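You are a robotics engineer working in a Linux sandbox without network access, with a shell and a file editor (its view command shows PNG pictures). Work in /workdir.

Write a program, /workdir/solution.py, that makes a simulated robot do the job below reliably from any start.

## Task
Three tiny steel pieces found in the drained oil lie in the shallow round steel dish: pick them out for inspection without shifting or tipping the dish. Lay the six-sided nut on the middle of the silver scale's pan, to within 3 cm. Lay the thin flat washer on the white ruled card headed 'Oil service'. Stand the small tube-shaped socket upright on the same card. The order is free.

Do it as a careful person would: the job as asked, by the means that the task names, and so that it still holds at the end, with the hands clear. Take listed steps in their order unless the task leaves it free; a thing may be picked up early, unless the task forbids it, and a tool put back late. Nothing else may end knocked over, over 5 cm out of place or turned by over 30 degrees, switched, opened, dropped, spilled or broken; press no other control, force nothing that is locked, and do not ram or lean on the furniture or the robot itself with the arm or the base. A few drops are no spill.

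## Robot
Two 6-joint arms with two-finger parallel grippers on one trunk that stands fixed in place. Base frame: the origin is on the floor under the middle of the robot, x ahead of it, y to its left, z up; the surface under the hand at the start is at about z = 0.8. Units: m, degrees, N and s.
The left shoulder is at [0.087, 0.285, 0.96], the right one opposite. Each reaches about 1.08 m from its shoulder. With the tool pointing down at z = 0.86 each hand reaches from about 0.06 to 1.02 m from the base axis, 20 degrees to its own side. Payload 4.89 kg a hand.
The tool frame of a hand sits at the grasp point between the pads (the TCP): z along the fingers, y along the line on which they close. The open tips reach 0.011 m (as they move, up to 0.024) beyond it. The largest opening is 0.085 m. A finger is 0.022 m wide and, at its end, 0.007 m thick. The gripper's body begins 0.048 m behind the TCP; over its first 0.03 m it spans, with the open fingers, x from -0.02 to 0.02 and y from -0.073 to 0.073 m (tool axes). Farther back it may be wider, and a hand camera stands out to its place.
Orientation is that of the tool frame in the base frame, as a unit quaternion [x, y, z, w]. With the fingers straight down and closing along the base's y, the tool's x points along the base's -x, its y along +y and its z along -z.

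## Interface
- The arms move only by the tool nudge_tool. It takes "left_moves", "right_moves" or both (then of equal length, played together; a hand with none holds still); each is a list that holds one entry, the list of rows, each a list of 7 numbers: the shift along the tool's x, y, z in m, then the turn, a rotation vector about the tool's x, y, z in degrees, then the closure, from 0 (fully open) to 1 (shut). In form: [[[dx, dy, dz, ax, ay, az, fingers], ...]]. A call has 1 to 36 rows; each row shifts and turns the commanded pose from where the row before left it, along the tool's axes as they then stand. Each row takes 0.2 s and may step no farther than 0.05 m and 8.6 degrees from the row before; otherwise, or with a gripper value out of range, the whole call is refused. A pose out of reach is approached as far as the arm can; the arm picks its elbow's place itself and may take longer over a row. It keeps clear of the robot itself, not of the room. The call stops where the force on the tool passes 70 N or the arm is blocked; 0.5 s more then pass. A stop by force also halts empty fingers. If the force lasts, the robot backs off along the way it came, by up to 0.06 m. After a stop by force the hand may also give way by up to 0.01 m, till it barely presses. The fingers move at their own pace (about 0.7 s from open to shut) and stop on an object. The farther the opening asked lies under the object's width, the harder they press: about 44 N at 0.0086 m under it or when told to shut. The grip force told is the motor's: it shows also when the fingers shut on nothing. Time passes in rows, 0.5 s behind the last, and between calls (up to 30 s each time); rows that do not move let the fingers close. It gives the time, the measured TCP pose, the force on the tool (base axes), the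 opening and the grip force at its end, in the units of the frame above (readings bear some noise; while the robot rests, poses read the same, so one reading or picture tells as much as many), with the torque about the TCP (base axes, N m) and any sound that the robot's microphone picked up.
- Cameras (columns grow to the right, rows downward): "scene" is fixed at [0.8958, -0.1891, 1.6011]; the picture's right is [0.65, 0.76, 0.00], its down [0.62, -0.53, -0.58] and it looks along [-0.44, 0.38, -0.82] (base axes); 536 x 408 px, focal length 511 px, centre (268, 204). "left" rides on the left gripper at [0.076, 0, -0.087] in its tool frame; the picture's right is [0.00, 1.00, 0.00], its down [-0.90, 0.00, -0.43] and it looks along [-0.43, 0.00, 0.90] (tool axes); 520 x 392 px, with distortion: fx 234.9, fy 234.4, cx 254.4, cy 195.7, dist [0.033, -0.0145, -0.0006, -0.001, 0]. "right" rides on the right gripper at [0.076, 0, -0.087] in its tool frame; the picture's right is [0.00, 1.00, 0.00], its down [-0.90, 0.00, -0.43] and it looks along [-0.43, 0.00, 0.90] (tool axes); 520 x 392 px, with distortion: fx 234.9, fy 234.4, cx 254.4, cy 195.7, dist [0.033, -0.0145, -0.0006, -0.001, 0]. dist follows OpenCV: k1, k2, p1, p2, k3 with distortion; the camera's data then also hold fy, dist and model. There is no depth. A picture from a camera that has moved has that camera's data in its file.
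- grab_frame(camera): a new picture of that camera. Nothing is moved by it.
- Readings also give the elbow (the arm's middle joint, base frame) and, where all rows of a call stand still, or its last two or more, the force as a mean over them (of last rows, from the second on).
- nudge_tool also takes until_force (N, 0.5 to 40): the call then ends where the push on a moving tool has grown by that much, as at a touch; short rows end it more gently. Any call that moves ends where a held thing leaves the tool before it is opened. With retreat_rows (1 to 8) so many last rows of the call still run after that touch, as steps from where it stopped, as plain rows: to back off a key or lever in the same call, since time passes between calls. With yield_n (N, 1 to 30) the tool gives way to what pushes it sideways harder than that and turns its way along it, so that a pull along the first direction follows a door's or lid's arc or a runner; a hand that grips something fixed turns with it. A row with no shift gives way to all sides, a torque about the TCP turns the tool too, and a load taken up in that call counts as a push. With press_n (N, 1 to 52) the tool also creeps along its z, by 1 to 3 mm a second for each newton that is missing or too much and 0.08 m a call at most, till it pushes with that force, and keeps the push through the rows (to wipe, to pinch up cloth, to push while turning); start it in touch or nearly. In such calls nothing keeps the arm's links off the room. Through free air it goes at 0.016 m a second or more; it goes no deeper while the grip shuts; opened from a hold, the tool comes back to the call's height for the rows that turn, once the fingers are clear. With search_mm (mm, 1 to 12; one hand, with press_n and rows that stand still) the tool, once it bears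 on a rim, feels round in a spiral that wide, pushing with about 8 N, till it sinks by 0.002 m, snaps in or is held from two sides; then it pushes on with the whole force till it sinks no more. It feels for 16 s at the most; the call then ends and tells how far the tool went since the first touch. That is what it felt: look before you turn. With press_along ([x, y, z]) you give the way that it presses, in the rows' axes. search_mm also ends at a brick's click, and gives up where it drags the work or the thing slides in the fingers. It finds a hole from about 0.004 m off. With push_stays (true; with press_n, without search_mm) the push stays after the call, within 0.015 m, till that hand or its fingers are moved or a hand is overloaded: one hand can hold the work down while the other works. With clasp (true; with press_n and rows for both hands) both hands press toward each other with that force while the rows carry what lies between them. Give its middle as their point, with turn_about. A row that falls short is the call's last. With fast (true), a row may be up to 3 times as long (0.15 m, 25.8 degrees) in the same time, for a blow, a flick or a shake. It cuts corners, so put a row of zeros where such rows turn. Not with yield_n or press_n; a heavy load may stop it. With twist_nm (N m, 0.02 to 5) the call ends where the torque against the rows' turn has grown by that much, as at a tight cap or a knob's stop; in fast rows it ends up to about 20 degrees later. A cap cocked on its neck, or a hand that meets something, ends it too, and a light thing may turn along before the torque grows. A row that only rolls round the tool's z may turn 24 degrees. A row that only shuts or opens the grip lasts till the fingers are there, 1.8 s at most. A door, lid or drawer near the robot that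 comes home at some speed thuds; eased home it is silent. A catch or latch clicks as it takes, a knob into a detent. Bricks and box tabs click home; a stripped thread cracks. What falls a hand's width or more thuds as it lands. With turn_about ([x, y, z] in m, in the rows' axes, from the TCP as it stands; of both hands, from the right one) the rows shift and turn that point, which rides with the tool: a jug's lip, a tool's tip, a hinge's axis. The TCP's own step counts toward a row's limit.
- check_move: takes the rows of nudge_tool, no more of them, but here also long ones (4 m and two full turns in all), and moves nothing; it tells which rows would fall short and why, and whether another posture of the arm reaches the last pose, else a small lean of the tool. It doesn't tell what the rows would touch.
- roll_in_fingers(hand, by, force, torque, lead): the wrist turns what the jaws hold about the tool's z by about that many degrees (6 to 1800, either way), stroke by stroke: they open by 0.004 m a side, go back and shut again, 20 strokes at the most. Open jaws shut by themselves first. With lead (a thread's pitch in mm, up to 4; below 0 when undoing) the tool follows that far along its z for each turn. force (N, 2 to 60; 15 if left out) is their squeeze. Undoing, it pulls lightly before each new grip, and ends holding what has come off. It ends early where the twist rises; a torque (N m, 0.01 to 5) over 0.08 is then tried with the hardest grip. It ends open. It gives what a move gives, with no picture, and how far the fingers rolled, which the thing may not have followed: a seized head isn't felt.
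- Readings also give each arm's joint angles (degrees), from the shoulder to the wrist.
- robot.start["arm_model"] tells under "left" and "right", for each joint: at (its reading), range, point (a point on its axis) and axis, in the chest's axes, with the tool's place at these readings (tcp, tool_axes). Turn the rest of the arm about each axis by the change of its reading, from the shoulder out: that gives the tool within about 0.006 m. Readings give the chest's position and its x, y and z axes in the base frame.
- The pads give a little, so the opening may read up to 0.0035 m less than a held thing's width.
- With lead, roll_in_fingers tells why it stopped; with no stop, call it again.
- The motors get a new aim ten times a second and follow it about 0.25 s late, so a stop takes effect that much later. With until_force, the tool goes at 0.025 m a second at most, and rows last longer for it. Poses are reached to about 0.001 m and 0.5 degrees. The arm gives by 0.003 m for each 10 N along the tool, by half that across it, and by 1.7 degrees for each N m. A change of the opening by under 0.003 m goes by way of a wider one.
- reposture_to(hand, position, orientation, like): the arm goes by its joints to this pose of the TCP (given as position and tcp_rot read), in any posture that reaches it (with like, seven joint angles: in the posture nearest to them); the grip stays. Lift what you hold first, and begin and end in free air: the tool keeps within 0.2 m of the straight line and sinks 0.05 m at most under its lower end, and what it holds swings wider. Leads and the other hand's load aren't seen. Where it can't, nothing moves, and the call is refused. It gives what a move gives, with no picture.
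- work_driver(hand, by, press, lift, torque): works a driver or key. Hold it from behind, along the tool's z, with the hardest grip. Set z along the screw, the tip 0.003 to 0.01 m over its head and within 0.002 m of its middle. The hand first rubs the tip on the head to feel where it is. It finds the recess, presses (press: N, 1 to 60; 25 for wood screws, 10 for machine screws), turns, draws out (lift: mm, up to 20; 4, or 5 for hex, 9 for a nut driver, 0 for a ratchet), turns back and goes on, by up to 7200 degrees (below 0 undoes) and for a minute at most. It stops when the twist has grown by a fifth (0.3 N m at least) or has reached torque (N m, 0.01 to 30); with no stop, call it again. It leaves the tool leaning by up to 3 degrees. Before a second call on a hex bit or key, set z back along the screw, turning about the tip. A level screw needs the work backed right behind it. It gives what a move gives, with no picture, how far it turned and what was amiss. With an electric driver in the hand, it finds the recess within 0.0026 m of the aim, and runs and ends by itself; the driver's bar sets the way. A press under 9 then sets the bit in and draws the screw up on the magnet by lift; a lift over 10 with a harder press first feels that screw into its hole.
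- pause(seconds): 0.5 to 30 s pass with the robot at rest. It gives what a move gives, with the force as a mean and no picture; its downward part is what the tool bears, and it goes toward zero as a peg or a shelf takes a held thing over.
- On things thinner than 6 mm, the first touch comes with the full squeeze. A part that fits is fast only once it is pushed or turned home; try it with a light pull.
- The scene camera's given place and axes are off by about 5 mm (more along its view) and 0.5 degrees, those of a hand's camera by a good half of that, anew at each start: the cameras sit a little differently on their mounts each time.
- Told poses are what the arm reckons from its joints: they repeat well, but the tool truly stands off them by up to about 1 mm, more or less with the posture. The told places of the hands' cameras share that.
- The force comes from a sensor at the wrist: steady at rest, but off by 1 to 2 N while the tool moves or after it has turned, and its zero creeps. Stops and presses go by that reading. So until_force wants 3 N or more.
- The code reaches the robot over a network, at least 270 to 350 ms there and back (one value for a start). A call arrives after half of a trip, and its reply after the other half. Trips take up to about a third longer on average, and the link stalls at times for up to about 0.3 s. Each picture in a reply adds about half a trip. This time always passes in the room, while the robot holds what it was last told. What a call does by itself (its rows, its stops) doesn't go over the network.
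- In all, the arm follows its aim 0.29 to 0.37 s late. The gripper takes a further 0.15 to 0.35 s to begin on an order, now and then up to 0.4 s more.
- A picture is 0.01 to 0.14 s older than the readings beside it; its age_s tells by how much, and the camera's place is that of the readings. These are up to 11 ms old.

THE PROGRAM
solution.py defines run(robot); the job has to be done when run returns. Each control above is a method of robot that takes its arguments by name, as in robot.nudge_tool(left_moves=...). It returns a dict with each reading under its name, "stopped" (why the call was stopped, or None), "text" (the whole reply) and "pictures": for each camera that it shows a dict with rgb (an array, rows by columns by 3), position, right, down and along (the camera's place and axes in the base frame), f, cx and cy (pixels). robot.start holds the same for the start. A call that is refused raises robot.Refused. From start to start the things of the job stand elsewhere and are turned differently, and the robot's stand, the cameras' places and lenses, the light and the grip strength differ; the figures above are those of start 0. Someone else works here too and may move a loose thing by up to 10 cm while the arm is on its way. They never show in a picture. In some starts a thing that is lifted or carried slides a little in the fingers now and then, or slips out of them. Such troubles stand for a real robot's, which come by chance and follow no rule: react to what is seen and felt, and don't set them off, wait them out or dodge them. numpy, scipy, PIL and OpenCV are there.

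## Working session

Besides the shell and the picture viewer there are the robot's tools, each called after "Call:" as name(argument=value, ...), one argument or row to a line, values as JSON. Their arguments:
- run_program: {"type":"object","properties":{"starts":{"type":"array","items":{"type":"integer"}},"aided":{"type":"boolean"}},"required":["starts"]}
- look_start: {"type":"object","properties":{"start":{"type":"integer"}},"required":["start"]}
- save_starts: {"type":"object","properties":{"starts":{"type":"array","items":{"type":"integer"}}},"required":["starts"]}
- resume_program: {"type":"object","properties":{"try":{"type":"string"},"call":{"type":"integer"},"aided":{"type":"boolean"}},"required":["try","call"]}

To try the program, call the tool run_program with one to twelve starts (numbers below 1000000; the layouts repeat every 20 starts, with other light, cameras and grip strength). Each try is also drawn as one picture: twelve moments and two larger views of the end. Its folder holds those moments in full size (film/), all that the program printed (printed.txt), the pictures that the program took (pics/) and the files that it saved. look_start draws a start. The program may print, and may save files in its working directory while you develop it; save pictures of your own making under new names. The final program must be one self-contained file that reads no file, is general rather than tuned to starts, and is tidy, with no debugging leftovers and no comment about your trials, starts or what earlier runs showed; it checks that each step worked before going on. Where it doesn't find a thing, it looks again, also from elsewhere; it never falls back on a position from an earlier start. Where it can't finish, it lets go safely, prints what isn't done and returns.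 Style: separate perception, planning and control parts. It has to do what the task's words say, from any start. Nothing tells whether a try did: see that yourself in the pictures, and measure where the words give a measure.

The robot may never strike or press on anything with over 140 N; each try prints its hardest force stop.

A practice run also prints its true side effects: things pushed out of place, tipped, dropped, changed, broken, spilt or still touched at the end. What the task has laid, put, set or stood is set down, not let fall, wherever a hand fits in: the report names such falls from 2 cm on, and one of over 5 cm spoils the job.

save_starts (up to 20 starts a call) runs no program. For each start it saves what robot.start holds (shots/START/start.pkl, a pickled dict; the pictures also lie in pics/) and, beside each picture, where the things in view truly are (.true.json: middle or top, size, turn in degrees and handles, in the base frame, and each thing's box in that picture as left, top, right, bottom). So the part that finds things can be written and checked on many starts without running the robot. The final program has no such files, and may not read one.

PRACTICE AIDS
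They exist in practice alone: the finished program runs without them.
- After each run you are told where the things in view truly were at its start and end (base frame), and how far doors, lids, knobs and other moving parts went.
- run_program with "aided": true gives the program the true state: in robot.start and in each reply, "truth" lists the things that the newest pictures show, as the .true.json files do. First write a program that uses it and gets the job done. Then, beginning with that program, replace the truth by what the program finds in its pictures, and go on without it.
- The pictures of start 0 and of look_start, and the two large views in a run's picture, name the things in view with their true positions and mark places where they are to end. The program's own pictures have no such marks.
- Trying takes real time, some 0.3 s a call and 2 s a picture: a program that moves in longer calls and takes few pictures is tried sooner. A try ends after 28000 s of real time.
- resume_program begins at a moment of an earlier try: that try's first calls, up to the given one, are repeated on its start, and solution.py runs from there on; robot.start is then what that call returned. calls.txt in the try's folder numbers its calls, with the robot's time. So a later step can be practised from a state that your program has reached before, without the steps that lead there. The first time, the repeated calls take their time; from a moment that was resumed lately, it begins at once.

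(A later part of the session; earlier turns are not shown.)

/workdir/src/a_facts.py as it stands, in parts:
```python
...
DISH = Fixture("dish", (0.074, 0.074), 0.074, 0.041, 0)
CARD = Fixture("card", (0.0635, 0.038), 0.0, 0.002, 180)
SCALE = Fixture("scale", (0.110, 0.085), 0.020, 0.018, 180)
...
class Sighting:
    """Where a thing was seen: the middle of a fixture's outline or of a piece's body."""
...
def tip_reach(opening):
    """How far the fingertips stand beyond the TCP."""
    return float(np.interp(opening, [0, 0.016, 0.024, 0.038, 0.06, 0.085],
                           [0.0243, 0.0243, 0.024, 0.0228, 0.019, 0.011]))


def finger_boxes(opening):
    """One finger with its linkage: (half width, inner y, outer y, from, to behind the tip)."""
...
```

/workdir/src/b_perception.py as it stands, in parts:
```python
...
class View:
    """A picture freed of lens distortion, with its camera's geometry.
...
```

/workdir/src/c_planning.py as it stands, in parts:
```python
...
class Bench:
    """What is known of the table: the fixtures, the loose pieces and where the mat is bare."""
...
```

```bash
cd /workdir; cat src/d_control.py
```

```text
# ======================================================================================
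# Control
# ======================================================================================

PARKED = Pose(np.array([0.42, -0.45, 1.1]))
HIGH, CLOSE = 0.23, 0.078
SURVEY_REACH = 0.055
TOUCH_FORCE = 3.0
FREE_STEP, CARRY_STEP, TURN_STEP = 0.045, 0.022, 7.5
MOST_ROWS = 36
MOST_TRIES = 9


class Setback(Exception):
    """A step did not work out; it may be tried again."""


class Hindrance(Setback):
    """A setback that another try at once is unlikely to overcome."""


class Arm:
    """Moves one arm through poses given in the base frame."""

    def __init__(self, robot, side):
        self.robot, self.side, self.reading, self.asked = robot, side, robot.start, 0.085

    @property
    def rotation(self):
        return Rotation.from_quat(self.reading[f"{self.side}_tcp_rot"])

    @property
    def pose(self):
        _, closing, tool = self.rotation.as_matrix().T
        yaw = np.degrees(np.arctan2(-closing[0], closing[1]))
        return Pose(np.array(self.reading[f"{self.side}_position"], float), yaw,
                    np.degrees(np.arctan2(-tool @ heading(yaw), -tool[2])))

    @property
    def opening(self):
        return self.reading[f"{self.side}_width"]

    def play(self, steps, **options):
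        """Play (shift, turn, opening) steps; gives why they were stopped, or None."""
        rows = [[*map(float, shift), *map(float, turn), float(np.clip(1 - opening / 0.085, 0, 1))]
                for shift, turn, opening in steps]
        for first in range(0, len(rows), MOST_ROWS):
            moves = {f"{self.side}_moves": [rows[first:first + MOST_ROWS]]}
            try:
                self.reading = self.robot.nudge_tool(**moves, **options)
            except self.robot.Refused as refusal:
                raise Setback(f"a move was refused: {refusal}") from refusal
            if self.reading["stopped"]:
                return self.reading["stopped"]
        return None

    def follow(self, waypoints, step, **options):
        """Go through the waypoints, easing in and out; gives why it was stopped, or None."""
        path = np.array([[*p.position, p.yaw, p.pitch] for p in (self.pose, *waypoints)])
        legs = np.diff(path, axis=0)
        rows = np.maximum(np.linalg.norm(legs[:, :3], axis=1) / step,
                          np.linalg.norm(legs[:, 3:], axis=1) / TURN_STEP)
        marks = np.concatenate([[0], np.cumsum(rows + 1e-9)])
        paces = np.array([0.5] + [1.0] * int(marks[-1]) + [0.4, 0.1])
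        position, rotation, steps = path[0, :3], self.rotation, []
        for mark in np.cumsum(paces) / paces.sum() * marks[-1]:
            *place, yaw, pitch = (np.interp(mark, marks, column) for column in path.T)
            pose = Pose(np.array(place), yaw, pitch)
            steps.append((rotation.inv().apply(pose.position - position),
                          (rotation.inv() * pose.rotation).as_rotvec(degrees=True), self.asked))
            position, rotation = pose.position, pose.rotation
        return self.play(steps, **options)

    def feel_to(self, pose, step):
        """Move toward a pose until something is touched; tells whether it was."""
        return self.follow([pose], step, until_force=TOUCH_FORCE) is not None

    def rise(self, by):
        """Go straight up all the way, also if a held thing is lost on the way."""
        goal = self.pose.raised(by)
        if self.follow([goal], 0.01):
            self.follow([goal], 0.01)

    def ease_fingers(self, opening, pace=0.001):
        """Change the opening slowly, so that a light piece is neither struck nor flicked."""
        count = min(int(abs(opening - self.asked) / pace) + 1, MOST_ROWS - 2)
        openings = [*np.linspace(self.asked, opening, count + 1)[1:], opening, opening]
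        self.asked = opening
        self.play([(np.zeros(3), np.zeros(3), each) for each in openings])

    def holds(self, piece):
        return max(piece.squeeze + 0.0025, piece.width - 0.0045) < self.opening < piece.width + 0.004

    def finger_corners(self):
        tip = tip_reach(self.opening)
        return [self.pose.position + self.rotation.apply(
                    list(product((-half, half), (side * inner, side * outer), (tip - near, tip - far))))
                for (half, inner, outer, near, far), side in product(finger_boxes(self.opening), (-1, 1))]


class Job:
    """The whole job, done with the left hand and its camera."""

    def __init__(self, robot):
        self.robot, self.arm, self.bench = robot, Arm(robot, "left"), Bench()
        self.mount = np.zeros(6)
        self.overviews = []
        self.held = None
        self.last_place = {}
        self.set_down = set()

    # ---- moving and looking

    def travel(self, pose):
        hang = max(self.held.height, self.held.width / 2) if self.held else 0.0
        route = plan_route(self.bench, self.arm.pose, pose, hang)
        stopped = self.arm.follow(route, CARRY_STEP if self.held else FREE_STEP)
        self.check_grip()
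        if stopped or np.linalg.norm(self.arm.pose.position - pose.position) > 0.006:
            raise Setback(f"the hand did not arrive ({stopped or 'out of reach'})")

    def check_grip(self):
        piece = self.held
        if piece and not self.arm.holds(piece):
            self.held, self.last_place[piece] = None, self.arm.pose.position
            raise Setback(f"the {piece.name} slipped out of the fingers")

    def look(self):
        picture = self.robot.grab_frame(camera="left")["pictures"]["left"]
        return View(picture, self.mount, self.arm.finger_corners())

    def look_from_scene(self):
        return View(self.robot.grab_frame(camera="scene")["pictures"]["scene"])

    def look_at(self, target, height, yaw, lean, aside=0.0):
        pose = viewpoint(self.bench, target, height, yaw, lean, aside)
        short = TABLE_Z + CLOSE - self.arm.pose.position[2]
        if short > 0.01:
            self.arm.rise(short)
        if not self.held:
            self.arm.asked = 0.085
        self.travel(pose)
        return self.look()

    def overview(self, target):
        view = self.look_at(target, HIGH, 0, 12)
        self.overviews.append(view)
        self.bench.add_overview(view)
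        return view

    # ---- finding things

    def fixture_hints(self, fixture):
        """Places worth a look for a fixture, the likeliest first."""
        known = self.bench.fixtures.get(fixture)
        if known:
            yield known.centre
        sources = [self.look_from_scene]
        sources += [lambda spot=spot: self.overview(spot) for spot in sweep_spots()]
        if self.overviews:
            sources.insert(0, lambda: self.overviews[-1])
        for source in sources:
            seen = find_fixture(fixture, source(), least=HINT_SCORE)
            if seen:
                yield seen.centre

    def locate_fixture(self, fixture):
        for hint in self.fixture_hints(fixture):
            view = self.overview(hint)
            seen = find_fixture(fixture, view, hint, 0.06)
            if seen:
                self.bench.fixtures[fixture] = seen
                self.bench.add_overview(view)
                return seen
        raise Setback(f"the {fixture.name} was not found")

    def calibrate_camera(self):
        """Learn how the camera sits on the hand from views of the card all round."""
        card = self.locate_fixture(CARD)
        views = [self.overviews[-1]] + [self.look_at(card.centre, 0.1, *how) for how in
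                                        ((-75, 13, 0.02), (0, 20, -0.04), (75, 15, 0.0))]
        cards = [find_fixture(CARD, view, card.centre, 0.025) for view in views]
        if not all(cards):
            raise Setback("the card moved while it was being looked at")
        mount, misfit = calibrate(views, cards)
        if misfit > 0.0004:
            raise Setback("the views of the card do not agree")
        self.mount = mount
        for view in self.overviews:
            view.set_mount(mount)
        for fixture, known in self.bench.fixtures.items():
            view = min(reversed(self.overviews), key=lambda v: round(apart(v.eye, known.centre), 1))
            self.bench.fixtures[fixture] = find_fixture(fixture, view, known.centre, 0.025) or known

    def survey(self, spot, yaw=0.0):
        """Look closely at a spot from three sides and note which pieces lie there."""
        bench = self.bench
        turns = (-55, 0, 55) if self.arm.pose.yaw < yaw else (55, 0, -55)
        views = [self.look_at(spot, CLOSE, yaw + turn, 13 if turn else 18) for turn in turns]
        bench.pieces = {piece: seen for piece, seen in bench.pieces.items()
                        if apart(seen.centre, spot) > SURVEY_REACH}
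        sought = [piece for piece in PIECES if piece not in bench.pieces and piece is not self.held]
        found = find_pieces(views, sought, spot, SURVEY_REACH + 0.003, bench.ground)
        bench.pieces.update(found)
        self.last_place.update({piece: seen.centre for piece, seen in found.items()})
        return views

    def piece_hints(self, piece):
        """Places worth a close look for a piece, the likeliest first."""
        bench = self.bench
        dish = bench.fixtures[DISH].centre
        last = self.last_place.get(piece, dish)
        yield dish if bench.beyond(DISH, last) < -0.01 else last
        yield from specks(self.overview(last), bench.covered)[:3]
        self.locate_fixture(DISH)
        yield from sorted(fixture_spots(bench), key=lambda spot: apart(spot, last))
        for spot in sweep_spots():
            yield from specks(self.overview(spot), bench.covered)[:3]

    def locate_piece(self, piece, yaw):
        looked = []
        for hint in self.piece_hints(piece):
            if all(apart(hint, spot) > 0.025 for spot in looked):
                looked.append(hint)
                views = self.survey(hint, yaw)
                dish = self.bench.fixtures[DISH].centre
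                if apart(hint, dish) < 0.02 and not any(self.still_there(DISH, v) for v in views):
                    self.survey(self.locate_fixture(DISH).centre, yaw)
                if piece in self.bench.pieces:
                    return self.bench.pieces[piece]
        raise Hindrance(f"the {piece.name} was not found")

    def still_there(self, fixture, view):
        known = self.bench.fixtures[fixture]
        seen = find_fixture(fixture, view, known.centre, 0.02, HINT_SCORE)
        return seen is not None and apart(seen.centre, known.centre) < 0.005

    def glimpse(self, expected, reach):
        """The piece as a new picture shows it near its expected pose, or None."""
        seen = refine_piece([self.look()], expected, reach)
        return seen if seen.score >= GLANCE_SCORE else None

    # ---- handling pieces

    def pick(self, seen, grasp, high_grip):
        """Grip a piece with the fingertips at the surface; gives the pose of the grip."""
        arm, piece = self.arm, seen.thing
        arm.asked = grasp.opening
        self.travel(grasp.pose.raised(0.036))
        for height in (0.036, 0.01):
            if arm.feel_to(grasp.pose.raised(height), 0.003):
                raise Setback(f"the fingers met something over the {piece.name}")
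            if not self.glimpse(seen, 0.002):
                raise Setback(f"the {piece.name} is no longer where it was seen")
        if not arm.feel_to(grasp.pose.raised(-0.006), 0.0013):
            raise Setback(f"the fingers found no surface under the {piece.name}")
        if arm.pose.position[2] - grasp.pose.position[2] > (0.002 if piece is WASHER else 0.0045):
            raise Setback(f"the fingers met something beside the {piece.name}")
        if piece is not WASHER:
            arm.rise(0.004 if high_grip else 0.0015)
        arm.ease_fingers(piece.squeeze)
        if not arm.holds(piece):
            arm.ease_fingers(grasp.opening, 0.003)
            raise Setback(f"the fingers did not get hold of the {piece.name}")
        self.held = piece
        self.set_down.discard(piece)
        del self.bench.pieces[piece]
        return replace(grasp.pose, position=arm.pose.position)

    def lower(self, pose):
        """Lower the held piece till it bears; it may hang lower in the fingers than it did."""
        arm, slack = self.arm, self.held.height + 0.002
        touched = arm.feel_to(pose.raised(0.006), 0.0025)
        for _ in range(4):
            self.check_grip()
            before = arm.pose.position[2] if touched else np.inf
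            touched = arm.feel_to(pose.raised(-0.008), 0.0013)
            early = arm.pose.position[2] - pose.position[2]
            if not touched or early < 0.002 or before - arm.pose.position[2] < 0.001:
                break
        self.check_grip()
        return touched and early < slack

    def let_go(self, opening):
        piece, self.held = self.held, None
        self.last_place[piece] = self.arm.pose.position
        self.arm.ease_fingers(opening, 0.0015)
        self.arm.rise(0.04)

    def deliver(self, seen, held_at, opening):
        """Carry the held piece to its goal, set it down and see that it rests there."""
        piece, fixture = seen.thing, destination(seen.thing)
        for attempt in range(3):
            if attempt:
                self.survey(self.locate_fixture(fixture).centre)
            release = plan_release(self.bench, seen, held_at, opening)
            if release is None:
                continue
            self.travel(release.pose.raised(0.04))
            in_doubt = not attempt and not release.pose.pitch
            if in_doubt and not self.still_there(fixture, self.look()):
                continue
            if self.lower(release.pose):
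                break
        else:
            raise Hindrance(f"there is no room for the {piece.name} on the {fixture.name}")
        self.let_go(opening)
        self.set_down.add(piece)
        resting = self.glimpse(carried(seen, held_at, release.pose, fixture), 0.005)
        if resting:
            self.bench.pieces[piece], self.last_place[piece] = resting, resting.centre

    def free_hand(self):
        """Set down whatever is held on the nearest level, open place and lift the hand."""
        if self.held:
            try:
                pose = resting_pose(self.bench, self.arm.pose)
                self.travel(pose.raised(0.04))
                self.lower(pose)
            except Setback:
                if self.held:
                    self.arm.feel_to(self.arm.pose.raised(-0.3), 0.003)
            if self.held:
                self.let_go(self.held.width + 0.01)
        short = TABLE_Z + CLOSE - self.arm.pose.position[2]
        if short > 0.003:
            self.arm.rise(short)

    def handle(self, piece, tries):
        """Bring one piece to its goal; each new try looks and grips from another side."""
        liked_yaw = (0.0, -40.0, 40.0)[tries % 3]
        seen = self.locate_piece(piece, liked_yaw / 2)
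        if self.done(piece):
            return
        if destination(piece) not in self.bench.fixtures:
            self.locate_fixture(destination(piece))
        grasp = plan_grasp(self.bench, seen, liked_yaw)
        if grasp is None:
            raise Hindrance(f"there is no room for the fingers round the {piece.name}")
        high_grip = not grasp.pose.pitch and (piece is SOCKET or tries % 3 == 2)
        self.deliver(seen, self.pick(seen, grasp, high_grip), grasp.opening)

    # ---- the job

    def done(self, piece):
        return piece in self.set_down and self.bench.in_place(piece)

    def prepare(self):
        Arm(self.robot, "right").follow([PARKED], FREE_STEP)
        for step in (lambda: self.locate_fixture(SCALE), lambda: self.locate_fixture(DISH),
                     self.calibrate_camera):
            for tries_left in (2, 1, 0):
                try:
                    step()
                    break
                except Setback:
                    if not tries_left:
                        raise

    def inspect(self):
        """Look afresh at the scale and the card with what lies on them."""
        self.locate_fixture(SCALE)
        self.survey(self.bench.pan_middle())
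        self.survey(self.locate_fixture(CARD).centre)

    def work(self):
        self.prepare()
        order, tries, inspected = list(PIECES), dict.fromkeys(PIECES, 0), False
        while True:
            waiting = [piece for piece in order if not self.done(piece) and tries[piece] < MOST_TRIES]
            if not waiting:
                if inspected:
                    return
                self.inspect()
                inspected = True
                continue
            piece, inspected = waiting[0], False
            try:
                self.handle(piece, tries[piece])
            except Setback as setback:
                print(f"Trying again: {setback}.")
                self.free_hand()
                if isinstance(setback, Hindrance):
                    tries[piece] += 3
                if isinstance(setback, Hindrance) or tries[piece] % 3 == 2:
                    order.append(order.pop(order.index(piece)))
            tries[piece] += 1

    def withdraw(self):
        self.free_hand()
        self.arm.rise(TABLE_Z + HIGH - self.arm.pose.position[2])


def run(robot):
    job = Job(robot)
    for stage in (job.work, job.withdraw):
        try:
            stage()
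        except Setback as setback:
            print(f"Stopped: {setback}.")
    for piece in PIECES:
        state = "Done" if job.done(piece) else "Not done"
        print(f"{state}: the {piece.name} on the {destination(piece).name}.")
```

```bash
cd /workdir; ls runs/006_start38; cat runs/006_start38/printed.txt; grep -v ' mv ' runs/006_start38/log.txt | cut -c1-330
```

```text
calls.txt
film
film.png
log.txt
map.png
pics
printed.txt
solution.py
views.pkl
Trying again: the socket slipped out of the fingers.
Trying again: the hand did not arrive (out of reach).
Trying again: the hand did not arrive (out of reach).
Trying again: the fingers met something over the nut.
Trying again: the fingers met something over the nut.
Done: the socket on the card.
Done: the nut on the scale.
Done: the washer on the card.
   7.0 locate_fixture scale -> <scale [0.8196 0.1263 0.818 ] y0 s0.87 err[-0.4 -0.7  9. ] tilt0>
  17.4 locate_fixture dish -> <dish [ 0.5787 -0.024   0.841 ] y0 s0.85 err[-1.3 -1.  20. ] tilt0>
  20.5 locate_fixture card -> <card [0.6311 0.1903 0.802 ] y94 s1.07 err[-0.9 -0.7  1. ] tilt0>
  32.9 calibrate -> ([ 0.0015 -0.0014  0.0008 -0.0072 -0.0017  0.0004],0.0001)
  32.9 calibrate_camera -> None
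  32.9   MOVED washer [0.6, 0.002, 0.815] [0.571, 0.012, 0.815] 0
  43.1 find_pieces [ 0.58  -0.023  0.841] 0.058 -> <washer [0.5715 0.0118 0.8152] y0 s0.66 err[ 0.5 -0.2  0.3] tilt0> <socket [ 0.55   -0.0078  0.828 ] y0 s0.48 err[-0.   0.2  0. ] tilt0> <nut [ 0.58   -0.0475  0.818 ] y32 s0.37 err[0.  0.5 0. ] tilt0>
  43.1 survey [ 0.58  -0.023  0.841] 0.0 -> .
  43.1 plan_grasp -> C(P([ 0.55   -0.0078  0.8377],10,0),0.0276)
  50.2 glimpse <socket [ 0.5498 -0.0078  0.828 ] y0 s0.45 err[-0.2  0.2  0. ] tilt0>
  54.0 glimpse <socket [ 0.5492 -0.0076  0.828 ] y0 s0.40 err[-0.8  0.4  0. ] tilt0>
  65.6 pick -> P([ 0.55   -0.0075  0.8415],10,0)
  65.6 plan_release -> C(P([0.6304 0.2132 0.8295],0,0),0.0276)
  68.0 deliver !! the socket slipped out of the fingers
  77.5 find_pieces [0.572 0.052 0.902] 0.058 -> <washer [0.571  0.012  0.8152] y0 s0.63 err[ 0.  -0.   0.3] tilt0>
  77.5 survey [0.572 0.052 0.902] -20.0 -> .
  93.6 find_pieces [0.794 0.364] 0.058 -> 
  93.6 survey [0.794 0.364] -20.0 -> .
 103.8 find_pieces [0.786 0.332] 0.058 -> 
 103.8 survey [0.786 0.332] -20.0 -> .
 107.7 survey !! the hand did not arrive (out of reach)
 118.1 find_pieces [0.572 0.052 0.902] 0.058 -> <washer [0.5712 0.012  0.8152] y0 s0.68 err[ 0.2 -0.   0.3] tilt0>
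 118.1 survey [0.572 0.052 0.902] 20.0 -> .
 132.9 find_pieces [0.786 0.332] 0.058 -> 
 132.9 survey [0.786 0.332] 20.0 -> .
 136.9 survey !! the hand did not arrive (out of reach)
 147.4 find_pieces [ 0.58  -0.023  0.841] 0.058 -> <washer [0.5713 0.0117 0.8152] y0 s0.68 err[ 0.3 -0.3  0.3] tilt0> <nut [ 0.556  -0.0387  0.8223] y24 s0.38 TIPPED err[-24.    9.3   4.3] tilt0>
 147.4 survey [ 0.58  -0.023  0.841] 0.0 -> .
 147.4 plan_grasp -> C(P([ 0.572  -0.0317  0.8375],24,50),0.0298)
 156.9 glimpse <nut [ 0.557  -0.037   0.8223] y18 s0.47 TIPPED err[-23.   11.    4.3] tilt0>
 160.7 pick !! the fingers met something over the nut
 173.3 find_pieces [ 0.58  -0.023  0.841] 0.058 -> <washer [0.5712 0.0117 0.8152] y0 s0.62 err[ 0.2 -0.3  0.3] tilt0> <nut [ 0.554  -0.0408  0.8223] y22 s0.42 TIPPED err[-26.    7.2   4.3] tilt0>
 173.3 survey [ 0.58  -0.023  0.841] -20.0 -> .
 173.3 plan_grasp -> C(P([ 0.5702 -0.0343  0.8375],22,50),0.0298)
 183.2 glimpse <nut [ 0.5555 -0.0394  0.8223] y18 s0.46 TIPPED err[-24.5   8.6   4.3] tilt0>
 186.7 pick !! the fingers met something over the nut
 200.4 find_pieces [ 0.58  -0.023  0.841] 0.058 -> <washer [0.5712 0.0117 0.8152] y0 s0.63 err[ 0.2 -0.3  0.3] tilt0> <socket [ 0.555  -0.035   0.8223] y292 s0.44 TIPPED err[-0.   1.   1.3] tilt90> <nut [ 0.5798 -0.0479  0.818 ] y26 s0.37 err[-0.2  0.1  0. ] tilt0>
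 200.4 survey [ 0.58  -0.023  0.841] 20.0 -> .
 200.4 plan_grasp -> C(P([ 0.5798 -0.0479  0.8377],-34,0),0.0276)
 206.6 glimpse <nut [ 0.5795 -0.0472  0.818 ] y31 s0.35 err[-0.5  0.8  0. ] tilt0>
 210.3 glimpse <nut [ 0.5795 -0.0474  0.818 ] y31 s0.37 err[-0.5  0.6  0. ] tilt0>
 221.7 pick -> P([ 0.5798 -0.0476  0.8421],-34,0)
 221.7 plan_release -> C(P([0.8387 0.1274 0.8461],0,0),0.0276)
 235.6 lower P([0.8387 0.1274 0.8461],0,0) -> True
 243.3 glimpse <nut [0.8381 0.1277 0.822 ] y2 s0.38 err[-0.9  0.7  0. ] tilt0>
 243.3 deliver -> None
 253.9 find_pieces [ 0.58  -0.023  0.841] 0.058 -> <washer [0.5713 0.0118 0.8152] y0 s0.66 err[ 0.3 -0.2  0.3] tilt0> <socket [ 0.5552 -0.0353  0.8223] y290 s0.42 TIPPED err[0.2 0.7 1.3] tilt90>
 253.9 survey [ 0.58  -0.023  0.841] 0.0 -> .
 253.9 plan_grasp -> C(P([0.572  0.0079 0.8371],-80,0),0.0350)
 259.5 glimpse <washer [0.5715 0.0121 0.8152] y0 s0.63 err[0.5 0.1 0.3] tilt0>
 263.4 glimpse <washer [0.5715 0.0121 0.8152] y0 s0.67 err[0.5 0.1 0.3] tilt0>
 273.7 pick -> P([0.572  0.0068 0.8379],-80,0)
 273.7 plan_release -> C(P([0.6389 0.1694 0.826 ],0,0),0.0350)
 284.8 lower P([0.6389 0.1694 0.826 ],0,0) -> True
 292.4 glimpse <washer [0.6338 0.1687 0.8032] y0 s0.61 err[-0.2  0.7 -0.8] tilt0>
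 292.4 deliver -> None
 304.8 find_pieces [ 0.58  -0.023  0.841] 0.058 -> <socket [ 0.555  -0.0353  0.8223] y290 s0.42 TIPPED err[-0.   0.7  1.3] tilt90>
 304.8 survey [ 0.58  -0.023  0.841] 0.0 -> .
 304.8 plan_grasp -> C(P([ 0.5599 -0.0484  0.8392],110,-40),0.0276)
 315.1 glimpse <socket [ 0.5555 -0.0359  0.8223] y469 s0.43 TIPPED err[0.5 0.1 1.3] tilt90>
 318.9 glimpse <socket [ 0.5546 -0.0329  0.8223] y290 s0.23 TIPPED err[-0.4  3.1  1.3] tilt90>
 330.8 pick -> P([ 0.5595 -0.0484  0.8411],110,-40)
 330.8 plan_release -> C(P([0.6492 0.2132 0.8298],0,50),0.0276)
 346.1 lower P([0.6492 0.2132 0.8298],0,50) -> True
 353.4 glimpse <socket [0.6284 0.2124 0.816 ] y0 s0.32 err[0.4 0.4 0. ] tilt0>
 353.4 deliver -> None
 358.2 locate_fixture scale -> <scale [0.8208 0.127  0.818 ] y0 s0.86 err[0.8 0.  9. ] tilt0>
 368.9 find_pieces [0.8388 0.1271 0.818 ] 0.058 -> <nut [0.8383 0.1274 0.822 ] y-4 s0.34 err[-0.7  0.4  0. ] tilt0>
 368.9 survey [0.8388 0.1271 0.818 ] -> .
 373.1 locate_fixture card -> <card [0.6324 0.191  0.802 ] y94 s1.08 err[0.4 0.  1. ] tilt0>
 383.8 find_pieces [0.6324 0.191  0.802 ] 0.058 -> <washer [0.6341 0.1687 0.8032] y0 s0.60 err[0.1 0.7 0.2] tilt0> <socket [0.6282 0.2122 0.816 ] y0 s0.36 err[0.2 0.2 0. ] tilt0>
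 383.8 survey [0.6324 0.191  0.802 ] -> .
 390.1 cpu 21.281567953
```

View /workdir/runs/006_start38/film.png

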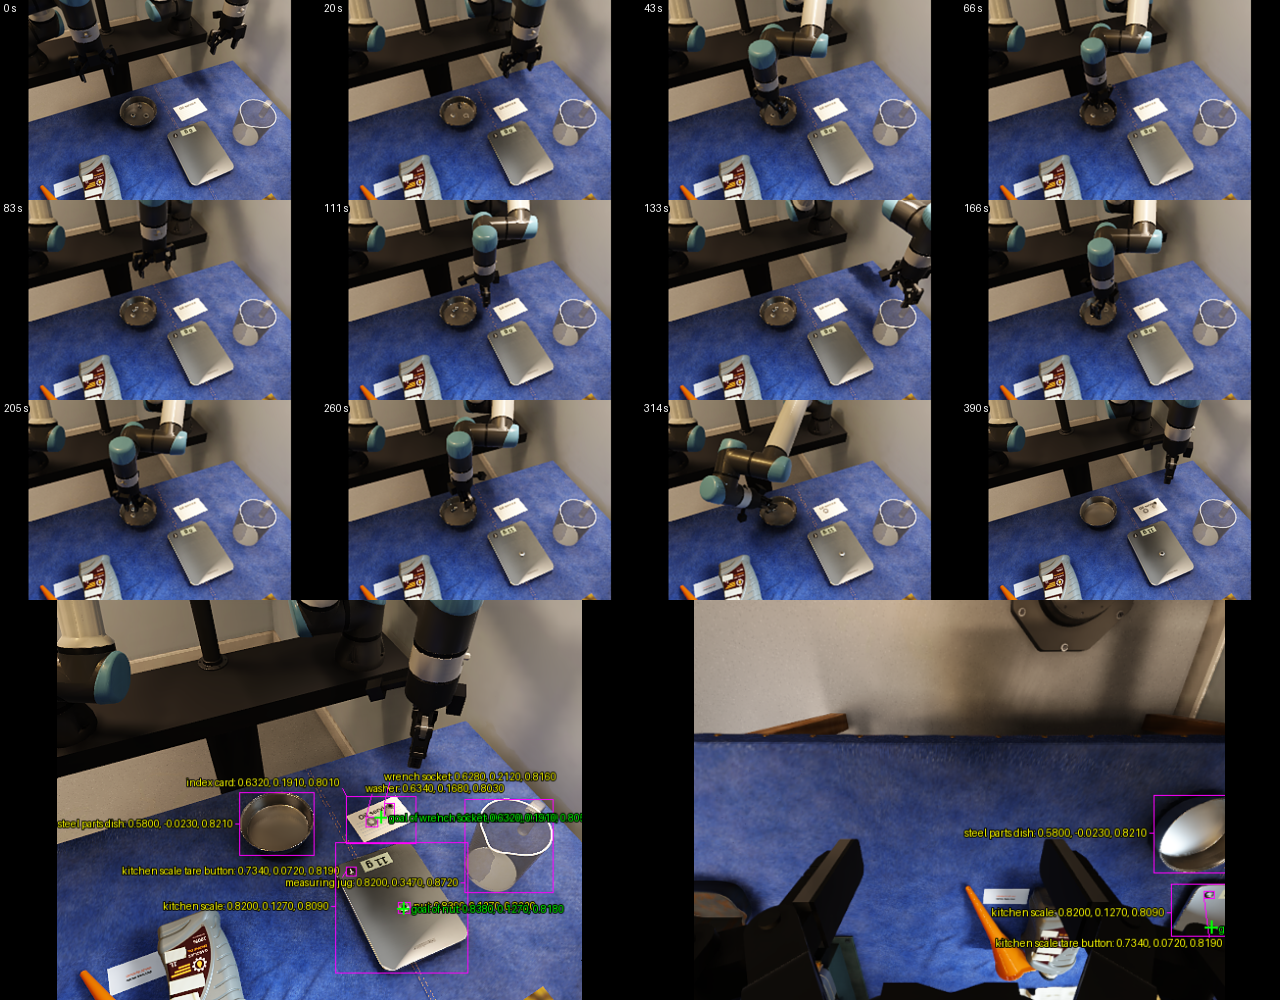

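```bash
cd /workdir; sed -n '/ 54.0 glimpse/,/77.5 find/p' runs/006_start38/log.txt | cut -c1-250; for s in 31 32 39; do echo == $s; grep -v ' mv ' runs/006_start$s/log.txt | grep -v -E 'survey|deliver -> None|calibrate_camera' | cut -c1-300; done
```

```text
  54.0 glimpse <socket [ 0.5492 -0.0076  0.828 ] y0 s0.40 err[-0.8  0.4  0. ] tilt0>
  54.0       mv 14 [0.55, -0.0076, 0.8379] [1.0, -0.1, 0.3] 0.0276 0.0 stopped in row 11 (left hand): the force on the tool changed
  57.6       mv 3 [0.55, -0.0075, 0.8416] [0.2, -1.0, -0.5] 0.0276 0.1 
  59.2       mv 24 [0.55, -0.0075, 0.8415] [0.3, 0.1, -0.5] 0.0176 17.1 
  65.6 pick -> P([ 0.55   -0.0075  0.8415],10,0)
  65.6 plan_release -> C(P([0.6304 0.2132 0.8295],0,0),0.0276)
  65.6       mv 16 [0.572, 0.052, 0.902] [0.8, -0.8, -0.2] 0.0112 0.1 stopped in row 8 (left hand): the held thing left the tool;  [-0.015 -0.084 -0.081] 90
  68.0 deliver !! the socket slipped out of the fingers
  68.0       mv 6 [0.6024, 0.073, 0.8769] [-0.4, 0.1, 1.1] 0.0852 0.0 
  70.3       mv 10 [0.5925, 0.044, 0.8781] [1.7, 0.8, -2.1] 0.0852 0.0 
  73.8       mv 10 [0.582, 0.0155, 0.8783] [2.6, 1.8, -3.6] 0.0852 0.1 
  77.5 find_pieces [0.572 0.052 0.902] 0.058 -> <washer [0.571  0.012  0.8152] y0 s0.63 err[ 0.  -0.   0.3] tilt0>
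== 31
   7.7 locate_fixture scale -> <scale [0.852  0.2013 0.818 ] y0 s0.92 err[-3.   1.3  9. ] tilt0>
  13.9 locate_fixture dish -> <dish [0.614  0.0496 0.841 ] y0 s0.95 err[-1.  -0.4 20. ] tilt0>
  17.6 locate_fixture card -> <card [0.525  0.3254 0.802 ] y46 s1.09 err[-1.  -0.6  1. ] tilt0>
  30.2 calibrate -> ([ 0.0001  0.0027 -0.0027  0.0032 -0.0007  0.0049],0.0002)
  40.7 find_pieces [0.615 0.049 0.841] 0.058 -> <washer [0.6348 0.0748 0.8152] y0 s0.56 err[-0.2 -0.2  0.3] tilt0> <socket [0.5848 0.0647 0.828 ] y0 s0.45 err[-0.2 -0.3  0. ] tilt0> <nut [0.615  0.0247 0.818 ] y30 s0.37 err[ 0.  -0.3  0. ] tilt0>
  40.7 plan_grasp -> C(P([0.5848 0.0647 0.8377],-30,0),0.0276)
  46.9 glimpse <socket [0.5846 0.0649 0.828 ] y0 s0.38 err[-0.4 -0.1  0. ] tilt0>
  50.6 glimpse <socket [0.5846 0.0649 0.828 ] y0 s0.46 err[-0.4 -0.1  0. ] tilt0>
  63.2 pick -> P([0.5848 0.0647 0.8416],-30,0)
  63.2 plan_release -> C(P([0.5411 0.3414 0.8296],0,0),0.0276)
  75.7 lower P([0.5411 0.3414 0.8296],0,0) -> True
  84.0 glimpse <socket [0.5404 0.3409 0.816 ] y0 s0.52 err[-0.6 -0.1  0. ] tilt0>
  96.6 find_pieces [0.615 0.049 0.841] 0.058 -> <washer [0.6348 0.0747 0.8152] y0 s0.58 err[-0.2 -0.3  0.3] tilt0> <nut [0.6148 0.0247 0.818 ] y33 s0.38 err[-0.2 -0.3  0. ] tilt0>
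  96.6 plan_grasp -> C(P([0.6148 0.0247 0.8377],33,0),0.0276)
 103.6 glimpse <nut [0.6148 0.0246 0.818 ] y34 s0.38 err[-0.2 -0.4  0. ] tilt0>
 107.3 glimpse <nut [0.615  0.0245 0.818 ] y30 s0.38 err[ 0.  -0.5  0. ] tilt0>
 118.4 pick -> P([0.6149 0.0253 0.8391],33,0)
 118.4 plan_release -> C(P([0.8731 0.2003 0.8431],0,0),0.0276)
 126.5 locate_fixture scale -> <scale [0.8546 0.2    0.818 ] y-0 s0.86 err[-0.4  0.   9. ] tilt0>
 137.5 find_pieces [0.8546 0.2    0.818 ] 0.058 -> 
 137.5 plan_release -> C(P([0.873  0.1999 0.8431],0,0),0.0276)
 147.9 lower P([0.873  0.1999 0.8431],0,0) -> True
 155.0 glimpse <nut [0.8723 0.1996 0.822 ] y2 s0.38 err[-0.7 -0.4  0. ] tilt0>
 165.5 find_pieces [0.615 0.049 0.841] 0.058 -> <washer [0.6348 0.0745 0.8152] y0 s0.57 err[-0.2 -0.5  0.3] tilt0>
 165.5 plan_grasp -> C(P([0.6348 0.0745 0.8371],50,0),0.0350)
 172.4 glimpse <washer [0.6346 0.0745 0.8152] y0 s0.54 err[-0.4 -0.5  0.3] tilt0>
 176.2 glimpse <washer [0.6345 0.0745 0.8152] y0 s0.64 err[-0.5 -0.5  0.3] tilt0>
 187.9 pick -> P([0.6346 0.0742 0.8381],50,0)
 187.9 plan_release -> C(P([0.5099 0.31   0.8261],0,0),0.0350)
 199.7 lower P([0.5099 0.31   0.8261],0,0) -> True
 206.4 glimpse <washer [0.5106 0.3097 0.8032] y0 s0.57 err[-0.4 -0.3  0.2] tilt0>
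 212.1 locate_fixture scale -> <scale [0.8548 0.2    0.818 ] y0 s0.96 err[-0.2  0.   9. ] tilt0>
 222.9 find_pieces [0.8728 0.2    0.818 ] 0.058 -> <nut [0.8728 0.1997 0.822 ] y7 s0.38 err[-0.2 -0.3  0. ] tilt0>
 227.7 locate_fixture card -> <card [0.5257 0.3254 0.802 ] y46 s1.07 err[-0.3 -0.6  1. ] tilt0>
 238.4 find_pieces [0.5257 0.3254 0.802 ] 0.058 -> <washer [0.511  0.3096 0.8032] y0 s0.51 err[ 0.  -0.4  0.2] tilt0> <socket [0.5409 0.3409 0.816 ] y0 s0.39 err[-0.1 -0.1  0. ] tilt0>
 244.6 cpu 8.474276488000001
== 32
   7.5 locate_fixture scale -> <scale [0.7717 0.2524 0.818 ] y-0 s0.92 err[-1.3  2.4  9. ] tilt0>
  11.8 locate_fixture dish -> <dish [0.5334 0.1006 0.841 ] y0 s0.91 err[ 0.4  0.6 20. ] tilt0>
  15.3 locate_fixture card -> <card [0.5203 0.3309 0.802 ] y148 s1.09 err[0.3 0.9 1. ] tilt0>
  28.1 calibrate -> ([-0.0007  0.0022 -0.0008  0.0061 -0.002   0.002 ],0.0001)
  39.0 find_pieces [0.5334 0.0996 0.841 ] 0.058 -> <washer [0.5529 0.1246 0.8152] y0 s0.56 err[-0.1 -0.4  0.3] tilt0> <socket [0.5031 0.1149 0.828 ] y0 s0.50 err[ 0.1 -0.1  0. ] tilt0> <nut [0.5327 0.0749 0.818 ] y32 s0.41 err[-0.3 -0.1  0. ] tilt0>
  39.0 plan_grasp -> C(P([0.5031 0.1149 0.8377],-30,0),0.0276)
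  45.6 glimpse <socket [0.5031 0.1151 0.828 ] y0 s0.42 err[0.1 0.1 0. ] tilt0>
  49.5 glimpse <socket [0.5026 0.1151 0.828 ] y0 s0.45 err[-0.4  0.1  0. ] tilt0>
  62.3 pick -> P([0.5036 0.1145 0.8419],-30,0)
  62.3 plan_release -> C(P([0.5024 0.3414 0.8299],0,0),0.0276)
  74.0 lower P([0.5024 0.3414 0.8299],0,0) -> True
  82.4 glimpse <socket [0.501  0.3416 0.816 ] y0 s0.50 err[0.  0.6 0. ] tilt0>
  93.6 find_pieces [0.5334 0.0996 0.841 ] 0.058 -> <washer [0.5529 0.1248 0.8152] y0 s0.53 err[-0.1 -0.2  0.3] tilt0> <nut [0.5329 0.0751 0.818 ] y32 s0.40 err[-0.1  0.1  0. ] tilt0>
  93.6 plan_grasp -> C(P([0.5329 0.0751 0.8377],32,0),0.0276)
  93.6   MOVED nut [0.533, 0.075, 0.818] [0.504, 0.103, 0.818] 0
 100.6 glimpse NONE <nut [0.5329 0.0751 0.818 ] y32 s0.40 err[ 28.9 -27.9   0. ] tilt0>
 100.6 pick !! the nut is no longer where it was seen
 113.0 find_pieces [0.5334 0.0996 0.841 ] 0.058 -> <washer [0.5529 0.1248 0.8152] y0 s0.57 err[-0.1 -0.2  0.3] tilt0> <nut [0.5046 0.1034 0.818 ] y32 s0.39 err[0.6 0.4 0. ] tilt0>
 113.0 plan_grasp -> C(P([0.5046 0.1034 0.8377],-28,0),0.0276)
 119.0 glimpse <nut [0.5041 0.1031 0.818 ] y33 s0.34 err[0.1 0.1 0. ] tilt0>
 122.9 glimpse <nut [0.5041 0.1034 0.818 ] y28 s0.36 err[0.1 0.4 0. ] tilt0>
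 134.2 pick -> P([0.5039 0.1036 0.8385],-28,0)
 134.2 plan_release -> C(P([0.7891 0.2509 0.8425],0,0),0.0276)
 142.6 locate_fixture scale -> <scale [0.7708 0.251  0.818 ] y0 s0.81 err[-2.2  1.   9. ] tilt0>
 153.6 find_pieces [0.7708 0.251  0.818 ] 0.058 -> 
 153.6 plan_release -> C(P([0.7881 0.251  0.8425],0,0),0.0276)
 164.1 lower P([0.7881 0.251  0.8425],0,0) -> True
 171.2 glimpse <nut [0.7883 0.2512 0.822 ] y-3 s0.38 err[-0.7  0.2  0. ] tilt0>
 182.4 find_pieces [0.5334 0.0996 0.841 ] 0.058 -> <washer [0.5529 0.1246 0.8152] y0 s0.53 err[-0.1 -0.4  0.3] tilt0>
 182.4 plan_grasp -> C(P([0.5529 0.1246 0.8371],50,0),0.0350)
 187.3 glimpse <washer [0.5526 0.1244 0.8152] y0 s0.56 err[-0.4 -0.6  0.3] tilt0>
 191.3 glimpse <washer [0.5526 0.1246 0.8152] y0 s0.67 err[-0.4 -0.4  0.3] tilt0>
 201.9 pick -> P([0.5522 0.1247 0.8378],50,0)
 201.9 plan_release -> C(P([0.5385 0.3178 0.826 ],0,0),0.0350)
 213.3 lower P([0.5385 0.3178 0.826 ],0,0) -> True
 221.0 glimpse <washer [0.5391 0.317  0.8032] y0 s0.56 err[0.1 0.  0.2] tilt0>
 226.3 locate_fixture scale -> <scale [0.7734 0.2504 0.818 ] y-0 s0.93 err[0.4 0.4 9. ] tilt0>
 237.5 find_pieces [0.7914 0.2503 0.818 ] 0.058 -> <nut [0.7884 0.2511 0.822 ] y-4 s0.38 err[-0.6  0.1  0. ] tilt0>
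 242.1 locate_fixture card -> <card [0.5203 0.3296 0.802 ] y148 s1.08 err[ 0.3 -0.4  1. ] tilt0>
 253.3 find_pieces [0.5203 0.3296 0.802 ] 0.058 -> <washer [0.5391 0.3176 0.8032] y0 s0.58 err[0.1 0.6 0.2] tilt0> <socket [0.5018 0.3416 0.816 ] y0 s0.47 err[0.8 0.6 0. ] tilt0>
 259.8 cpu 9.672616253000001
== 39
   6.7 locate_fixture scale -> <scale [0.7683 0.1153 0.818 ] y0 s0.86 err[-1.7 -2.7  9. ] tilt0>
  10.8 locate_fixture dish -> <dish [ 0.5297 -0.0337  0.841 ] y0 s0.89 err[-0.3 -1.7 20. ] tilt0>
  14.7 locate_fixture card -> <card [0.5797 0.3373 0.802 ] y28 s1.06 err[ 0.7 -2.7  1. ] tilt0>
  27.4 calibrate -> ([ 0.0031 -0.0018 -0.0002 -0.0024 -0.0017 -0.0018],0.0001)
  38.4 find_pieces [ 0.5287 -0.031   0.841 ] 0.058 -> <washer [ 0.5492 -0.0072  0.8152] y0 s0.63 err[-0.8 -0.2  0.3] tilt0> <socket [ 0.4994 -0.0173  0.828 ] y0 s0.39 err[-0.6 -0.3  0. ] tilt0> <nut [ 0.5294 -0.0572  0.818 ] y30 s0.38 err[-0.6 -0.2  0. ] tilt0>
  38.4 plan_grasp -> C(P([ 0.4994 -0.0173  0.8377],-20,0),0.0276)
  44.9 glimpse <socket [ 0.4994 -0.0171  0.828 ] y0 s0.44 err[-0.6 -0.1  0. ] tilt0>
  48.7 glimpse <socket [ 0.4992 -0.0168  0.828 ] y0 s0.45 err[-0.8  0.2  0. ] tilt0>
  60.5 pick -> P([ 0.4991 -0.0172  0.8411],-20,0)
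  60.5 plan_release -> C(P([0.5975 0.35   0.8291],0,0),0.0276)
  73.5 lower P([0.5975 0.35   0.8291],0,0) -> True
  81.8 glimpse <socket [0.5983 0.3498 0.816 ] y0 s0.42 err[-0.7 -0.2  0. ] tilt0>
  93.0 find_pieces [ 0.5287 -0.031   0.841 ] 0.058 -> <washer [ 0.5492 -0.007   0.8152] y0 s0.61 err[-0.8 -0.   0.3] tilt0> <nut [ 0.5294 -0.057   0.818 ] y34 s0.39 err[-0.6 -0.   0. ] tilt0>
  93.0 plan_grasp -> C(P([ 0.5294 -0.057   0.8377],-86,0),0.0276)
 101.4 glimpse <nut [ 0.5294 -0.057   0.818 ] y30 s0.41 err[-0.6 -0.   0. ] tilt0>
 105.2 glimpse <nut [ 0.5297 -0.0568  0.818 ] y29 s0.42 err[-0.3  0.2  0. ] tilt0>
 116.5 pick -> P([ 0.5297 -0.0562  0.8381],-86,0)
 116.5 plan_release -> C(P([0.7845 0.1177 0.8423],0,0),0.0276)
 124.8 locate_fixture scale -> <scale [0.77   0.1176 0.818 ] y0 s0.79 err[ 0.  -0.4  9. ] tilt0>
 135.7 find_pieces [0.77   0.1176 0.818 ] 0.058 -> 
 135.7 plan_release -> C(P([0.7872 0.1177 0.8423],0,0),0.0276)
 146.2 lower P([0.7872 0.1177 0.8423],0,0) -> True
 154.2 glimpse <nut [0.7868 0.1169 0.822 ] y-2 s0.36 err[-1.2 -0.1  0. ] tilt0>
 164.9 find_pieces [ 0.5287 -0.031   0.841 ] 0.058 -> <washer [ 0.5492 -0.007   0.8152] y0 s0.60 err[-0.8 -0.   0.3] tilt0>
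 164.9 plan_grasp -> C(P([ 0.5492 -0.007   0.8371],50,0),0.0350)
 169.7 glimpse <washer [ 0.5492 -0.0075  0.8152] y0 s0.49 err[-0.8 -0.5  0.3] tilt0>
 173.5 glimpse <washer [ 0.5492 -0.0065  0.8152] y0 s0.62 err[-0.8  0.5  0.3] tilt0>
 183.4 pick -> P([ 0.5489 -0.0074  0.8373],50,0)
 183.4 plan_release -> C(P([0.5585 0.3294 0.826 ],0,0),0.0350)
 195.8 lower P([0.5585 0.3294 0.826 ],0,0) -> True
 203.0 glimpse <washer [0.5587 0.3296 0.8032] y0 s0.52 err[-1.3 -0.4  0.2] tilt0>
 208.4 locate_fixture scale -> <scale [0.7673 0.1176 0.818 ] y0 s0.87 err[-2.7 -0.4  9. ] tilt0>
 219.3 find_pieces [0.7853 0.1177 0.818 ] 0.058 -> <nut [0.7873 0.1167 0.822 ] y-4 s0.35 err[-0.7 -0.3  0. ] tilt0>
 224.0 locate_fixture card -> <card [0.5787 0.3391 0.802 ] y28 s1.06 err[-0.3 -0.9  1. ] tilt0>
 234.8 find_pieces [0.5787 0.3391 0.802 ] 0.058 -> <washer [0.5589 0.3294 0.8032] y0 s0.61 err[-1.1 -0.6  0.2] tilt0> <socket [0.5984 0.3494 0.816 ] y0 s0.45 err[-0.6 -0.6  0. ] tilt0>
 241.1 cpu 8.192942169
```

```bash
cd /workdir; cat dev/lib.py dev/ortho.py dev/t2.py dev/mont.py; cat > dev/t6.py <<'E'
from lib import *
import pickle,sys
def load(d): return pickle.load(open(f'/workdir/runs/{d}/views.pkl','rb'))
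def fc(v):
    tip=tip_reach(v['w']); R=Rotation.from_quat(v['q'])
    return [v['p']+R.apply(list(product((-h,h),(s*i,s*o),(tip-n,tip-f)))) for (h,i,o,n,f),s in product(finger_boxes(v['w']),(-1,1))]
def mkv(v,mount=None): return View(v['pic'],v['mount'] if mount is None else mount,fc(v)) if v['cam']=='left' else View(v['pic'])
FX={'dish':DISH,'card':CARD,'scale':SCALE}
def mkb(v):
    b=Bench(); b.fixtures={FX[k]:Sighting(FX[k],c,y,1) for k,(c,y) in v['fix'].items()}; return b
if __name__=='__main__':
    L=load(sys.argv[1])
    for i,v in enumerate(L): print(i,v['tag'],v['cam'],round(v['t'],1),np.round(v['p'],3),v['held'])
E
cd dev; python t6.py 006_start38
```

```text
import glob as _g
for _f in sorted(_g.glob('/workdir/src/?_*.py')): exec(compile(open(_f).read(),_f,'exec'))
import pickle,numpy as np,cv2,glob
def load(d): return pickle.load(open(d+'/views.pkl','rb'))
def proj(pic,P):
    A=np.array([pic['right'],pic['down'],pic['along']]); q=(P-pic['position'])@A.T
    x,y=q[...,0]/q[...,2],q[...,1]/q[...,2]
    if 'dist' in pic:
        k1,k2,p1,p2,k3=pic['dist']; r=x*x+y*y; g=1+k1*r+k2*r*r
        x,y=x*g+2*p1*x*y+p2*(r+2*x*x),y*g+p1*(r+2*y*y)+2*p2*x*y
    return (pic['f']*x+pic['cx']).astype('f4'),(pic.get('fy',pic['f'])*y+pic['cy']).astype('f4')
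def ortho(pic,c,z,half,n):
    a=np.linspace(-half,half,n); X,Y=np.meshgrid(a,a,indexing='ij')
    u,v=proj(pic,np.stack([X+c[0],Y+c[1],X*0+z],-1))
    return cv2.remap(pic['rgb'],u,v,cv2.INTER_CUBIC)
def save(rows,f='/workdir/dev/m.png',g=0.8):
    w=max(len(r) for r in rows); rows=[list(r)+[r[0]*0]*(w-len(r)) for r in rows]
    M=np.vstack([np.hstack(r) for r in rows]); cv2.imwrite(f,(255*(M[...,::-1]/255.)**g).astype('u1'))
import lib,time,sys
from lib import *
from ortho import load,glob
lib.FIXTURE_SCORE=-1
def fingers(v):
    R=Rotation.from_quat(v['q']); w=v['w']
    return [v['p']+R.apply([(sx*hw,side*y,tip_reach(w)-s) for hw,y0,y1,s0,s1 in [b] for sx in(-1,1) for y in (y0,y1) for s in (s0,s1)]) for b in finger_boxes(w) for side in (-1,1)]
def mk(v,m=np.zeros(6)): return View(v['pic'],m,fingers(v))
def tc(v,k): t=v['T'][k]; return np.array(t.get('centre',t.get('top')))
def calib(V):
    vs=[v for v in V if v['tag']=='card']; views=[mk(v) for v in vs]
    cards=[find_fixture(CARD,w,tc(v,'index card'),0.03) for v,w in zip(vs,views)]
    return calibrate(views,cards),cards
if __name__=='__main__':
  np.set_printoptions(precision=1,suppress=True)
  for d in sorted(glob.glob('../runs/004*')):
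    V=load(d); (m,e),cards=calib(V)
    o=[]
    for tag,f,k in (('scale',SCALE,'kitchen scale pan'),('dishhi',DISH,'steel parts dish'),('dish',DISH,'steel parts dish')):
        v=[v for v in V if v['tag']==tag][0]; s=find_fixture(f,mk(v,m),tc(v,k),0.12)
        c=s.centre+(s.rotation.apply(PAN_MIDDLE) if f is SCALE else 0)
        o.append(f"{tag} {s.score:.2f} {(c-tc(v,k))[:2]*1e3}")
    print(d[-2:],m[:3]*1e3,np.degrees(m[3:]),round(e*1e3,2),[round(c.score,2) for c in cards],*o)
import sys,glob
from PIL import Image, ImageDraw
def mont(fs,out,cols=3,scale=1.0):
    W,H=int(536*scale),int(408*scale)
    M=Image.new('RGB',(W*cols,H*((len(fs)+cols-1)//cols)))
    for i,f in enumerate(fs):
        im=Image.open(f).convert('RGB'); im=im.resize((int(im.width*scale),int(im.height*scale)),Image.LANCZOS)
        ImageDraw.Draw(im).text((3,3),f.replace('runs/','').replace('/pics',''),fill=(255,255,0))
        M.paste(im,(W*(i%cols),H*(i//cols)))
    M.save(out)
if __name__=='__main__':
    mont(sys.argv[3:],'/workdir/dev/m.png',int(sys.argv[1]),float(sys.argv[2]))
0 locate_fixture scene 0.0 [0.558 0.348 1.022] None
1 locate_fixture left 7.0 [0.829 0.128 1.03 ] None
2 locate_fixture scene 7.0 [0.829 0.128 1.03 ] None
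3 locate_fixture left 11.1 [0.787 0.413 1.03 ] None
4 locate_fixture left 14.7 [0.629 0.123 1.03 ] None
5 locate_fixture left 17.4 [ 0.59  -0.027  1.03 ] None
6 calibrate_camera/locate_fixture left 20.5 [0.638 0.192 1.029] None
7 calibrate_camera left 24.7 [0.659 0.164 0.9  ] None
8 calibrate_camera left 28.8 [0.639 0.15  0.901] None
9 calibrate_camera left 32.9 [0.638 0.216 0.899] None
10 survey left 36.0 [0.602 0.008 0.879] None
11 survey left 39.5 [ 0.603 -0.023  0.878] None
12 survey left 43.1 [ 0.601 -0.054  0.878] None
13 pick/glimpse left 50.2 [ 0.55  -0.008  0.874] None
14 pick/glimpse left 54.0 [ 0.55  -0.007  0.847] None
15 survey left 70.3 [0.602 0.073 0.877] None
16 survey left 73.8 [0.592 0.044 0.878] None
17 survey left 77.5 [0.582 0.016 0.878] None
18  left 82.6 [0.581 0.052 1.03 ] None
19 survey left 86.5 [0.801 0.371 1.   ] None
20 survey left 90.1 [0.778 0.368 1.001] None
21 survey left 93.6 [0.796 0.356 0.999] None
22 survey left 96.8 [0.789 0.323 1.   ] None
23 survey left 100.3 [0.769 0.338 1.   ] None
24 survey left 103.8 [0.794 0.337 1.001] None
25 survey left 110.9 [0.581 0.089 0.879] None
26 survey left 114.5 [0.593 0.06  0.877] None
27 survey left 118.1 [0.603 0.03  0.878] None
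28  left 122.2 [0.58  0.053 1.03 ] None
29 survey left 125.8 [0.794 0.327 1.001] None
30 survey left 129.4 [0.77  0.326 1.   ] None
31 survey left 132.9 [0.788 0.342 1.   ] None
32 survey left 140.3 [0.603 0.007 0.877] None
33 survey left 143.8 [ 0.602 -0.023  0.878] None
34 survey left 147.4 [ 0.602 -0.054  0.878] None
35 pick/glimpse left 156.9 [ 0.572 -0.032  0.873] None
36 survey left 166.3 [ 0.611 -0.001  0.877] None
37 survey left 169.8 [ 0.601 -0.03   0.879] None
38 survey left 173.3 [ 0.59  -0.06   0.878] None
39 pick/glimpse left 183.2 [ 0.571 -0.034  0.873] None
40 survey left 193.3 [0.59  0.014 0.877] None
41 survey left 196.9 [ 0.601 -0.016  0.878] None
42 survey left 200.4 [ 0.611 -0.044  0.878] None
43 pick/glimpse left 206.6 [ 0.581 -0.048  0.873] None
44 pick/glimpse left 210.3 [ 0.58  -0.048  0.848] None
45 deliver left 226.7 [0.838 0.127 0.886] nut
46 deliver/glimpse left 243.3 [0.837 0.128 0.888] None
47 survey left 246.8 [0.602 0.01  0.877] None
48 survey left 250.3 [ 0.602 -0.024  0.878] None
49 survey left 253.9 [ 0.602 -0.054  0.878] None
50 pick/glimpse left 259.5 [0.572 0.008 0.873] None
51 pick/glimpse left 263.4 [0.572 0.007 0.847] None
52 deliver left 277.9 [0.639 0.17  0.866] washer
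53 deliver/glimpse left 292.4 [0.639 0.168 0.867] None
54 survey left 297.8 [0.601 0.008 0.878] None
55 survey left 301.3 [ 0.602 -0.023  0.878] None
56 survey left 304.8 [ 0.602 -0.054  0.878] None
57 pick/glimpse left 315.1 [ 0.56  -0.048  0.876] None
58 pick/glimpse left 318.9 [ 0.56  -0.049  0.85 ] None
59 deliver/glimpse left 353.4 [0.649 0.212 0.871] None
60 locate_fixture left 358.2 [0.83  0.128 1.029] None
61 survey left 361.8 [0.862 0.159 0.879] None
62 survey left 365.4 [0.861 0.127 0.878] None
63 survey left 368.9 [0.861 0.096 0.878] None
64 locate_fixture left 373.1 [0.64  0.191 1.029] None
65 survey left 376.8 [0.653 0.16  0.878] None
66 survey left 380.3 [0.655 0.191 0.878] None
67 survey left 383.8 [0.655 0.222 0.878] None
```

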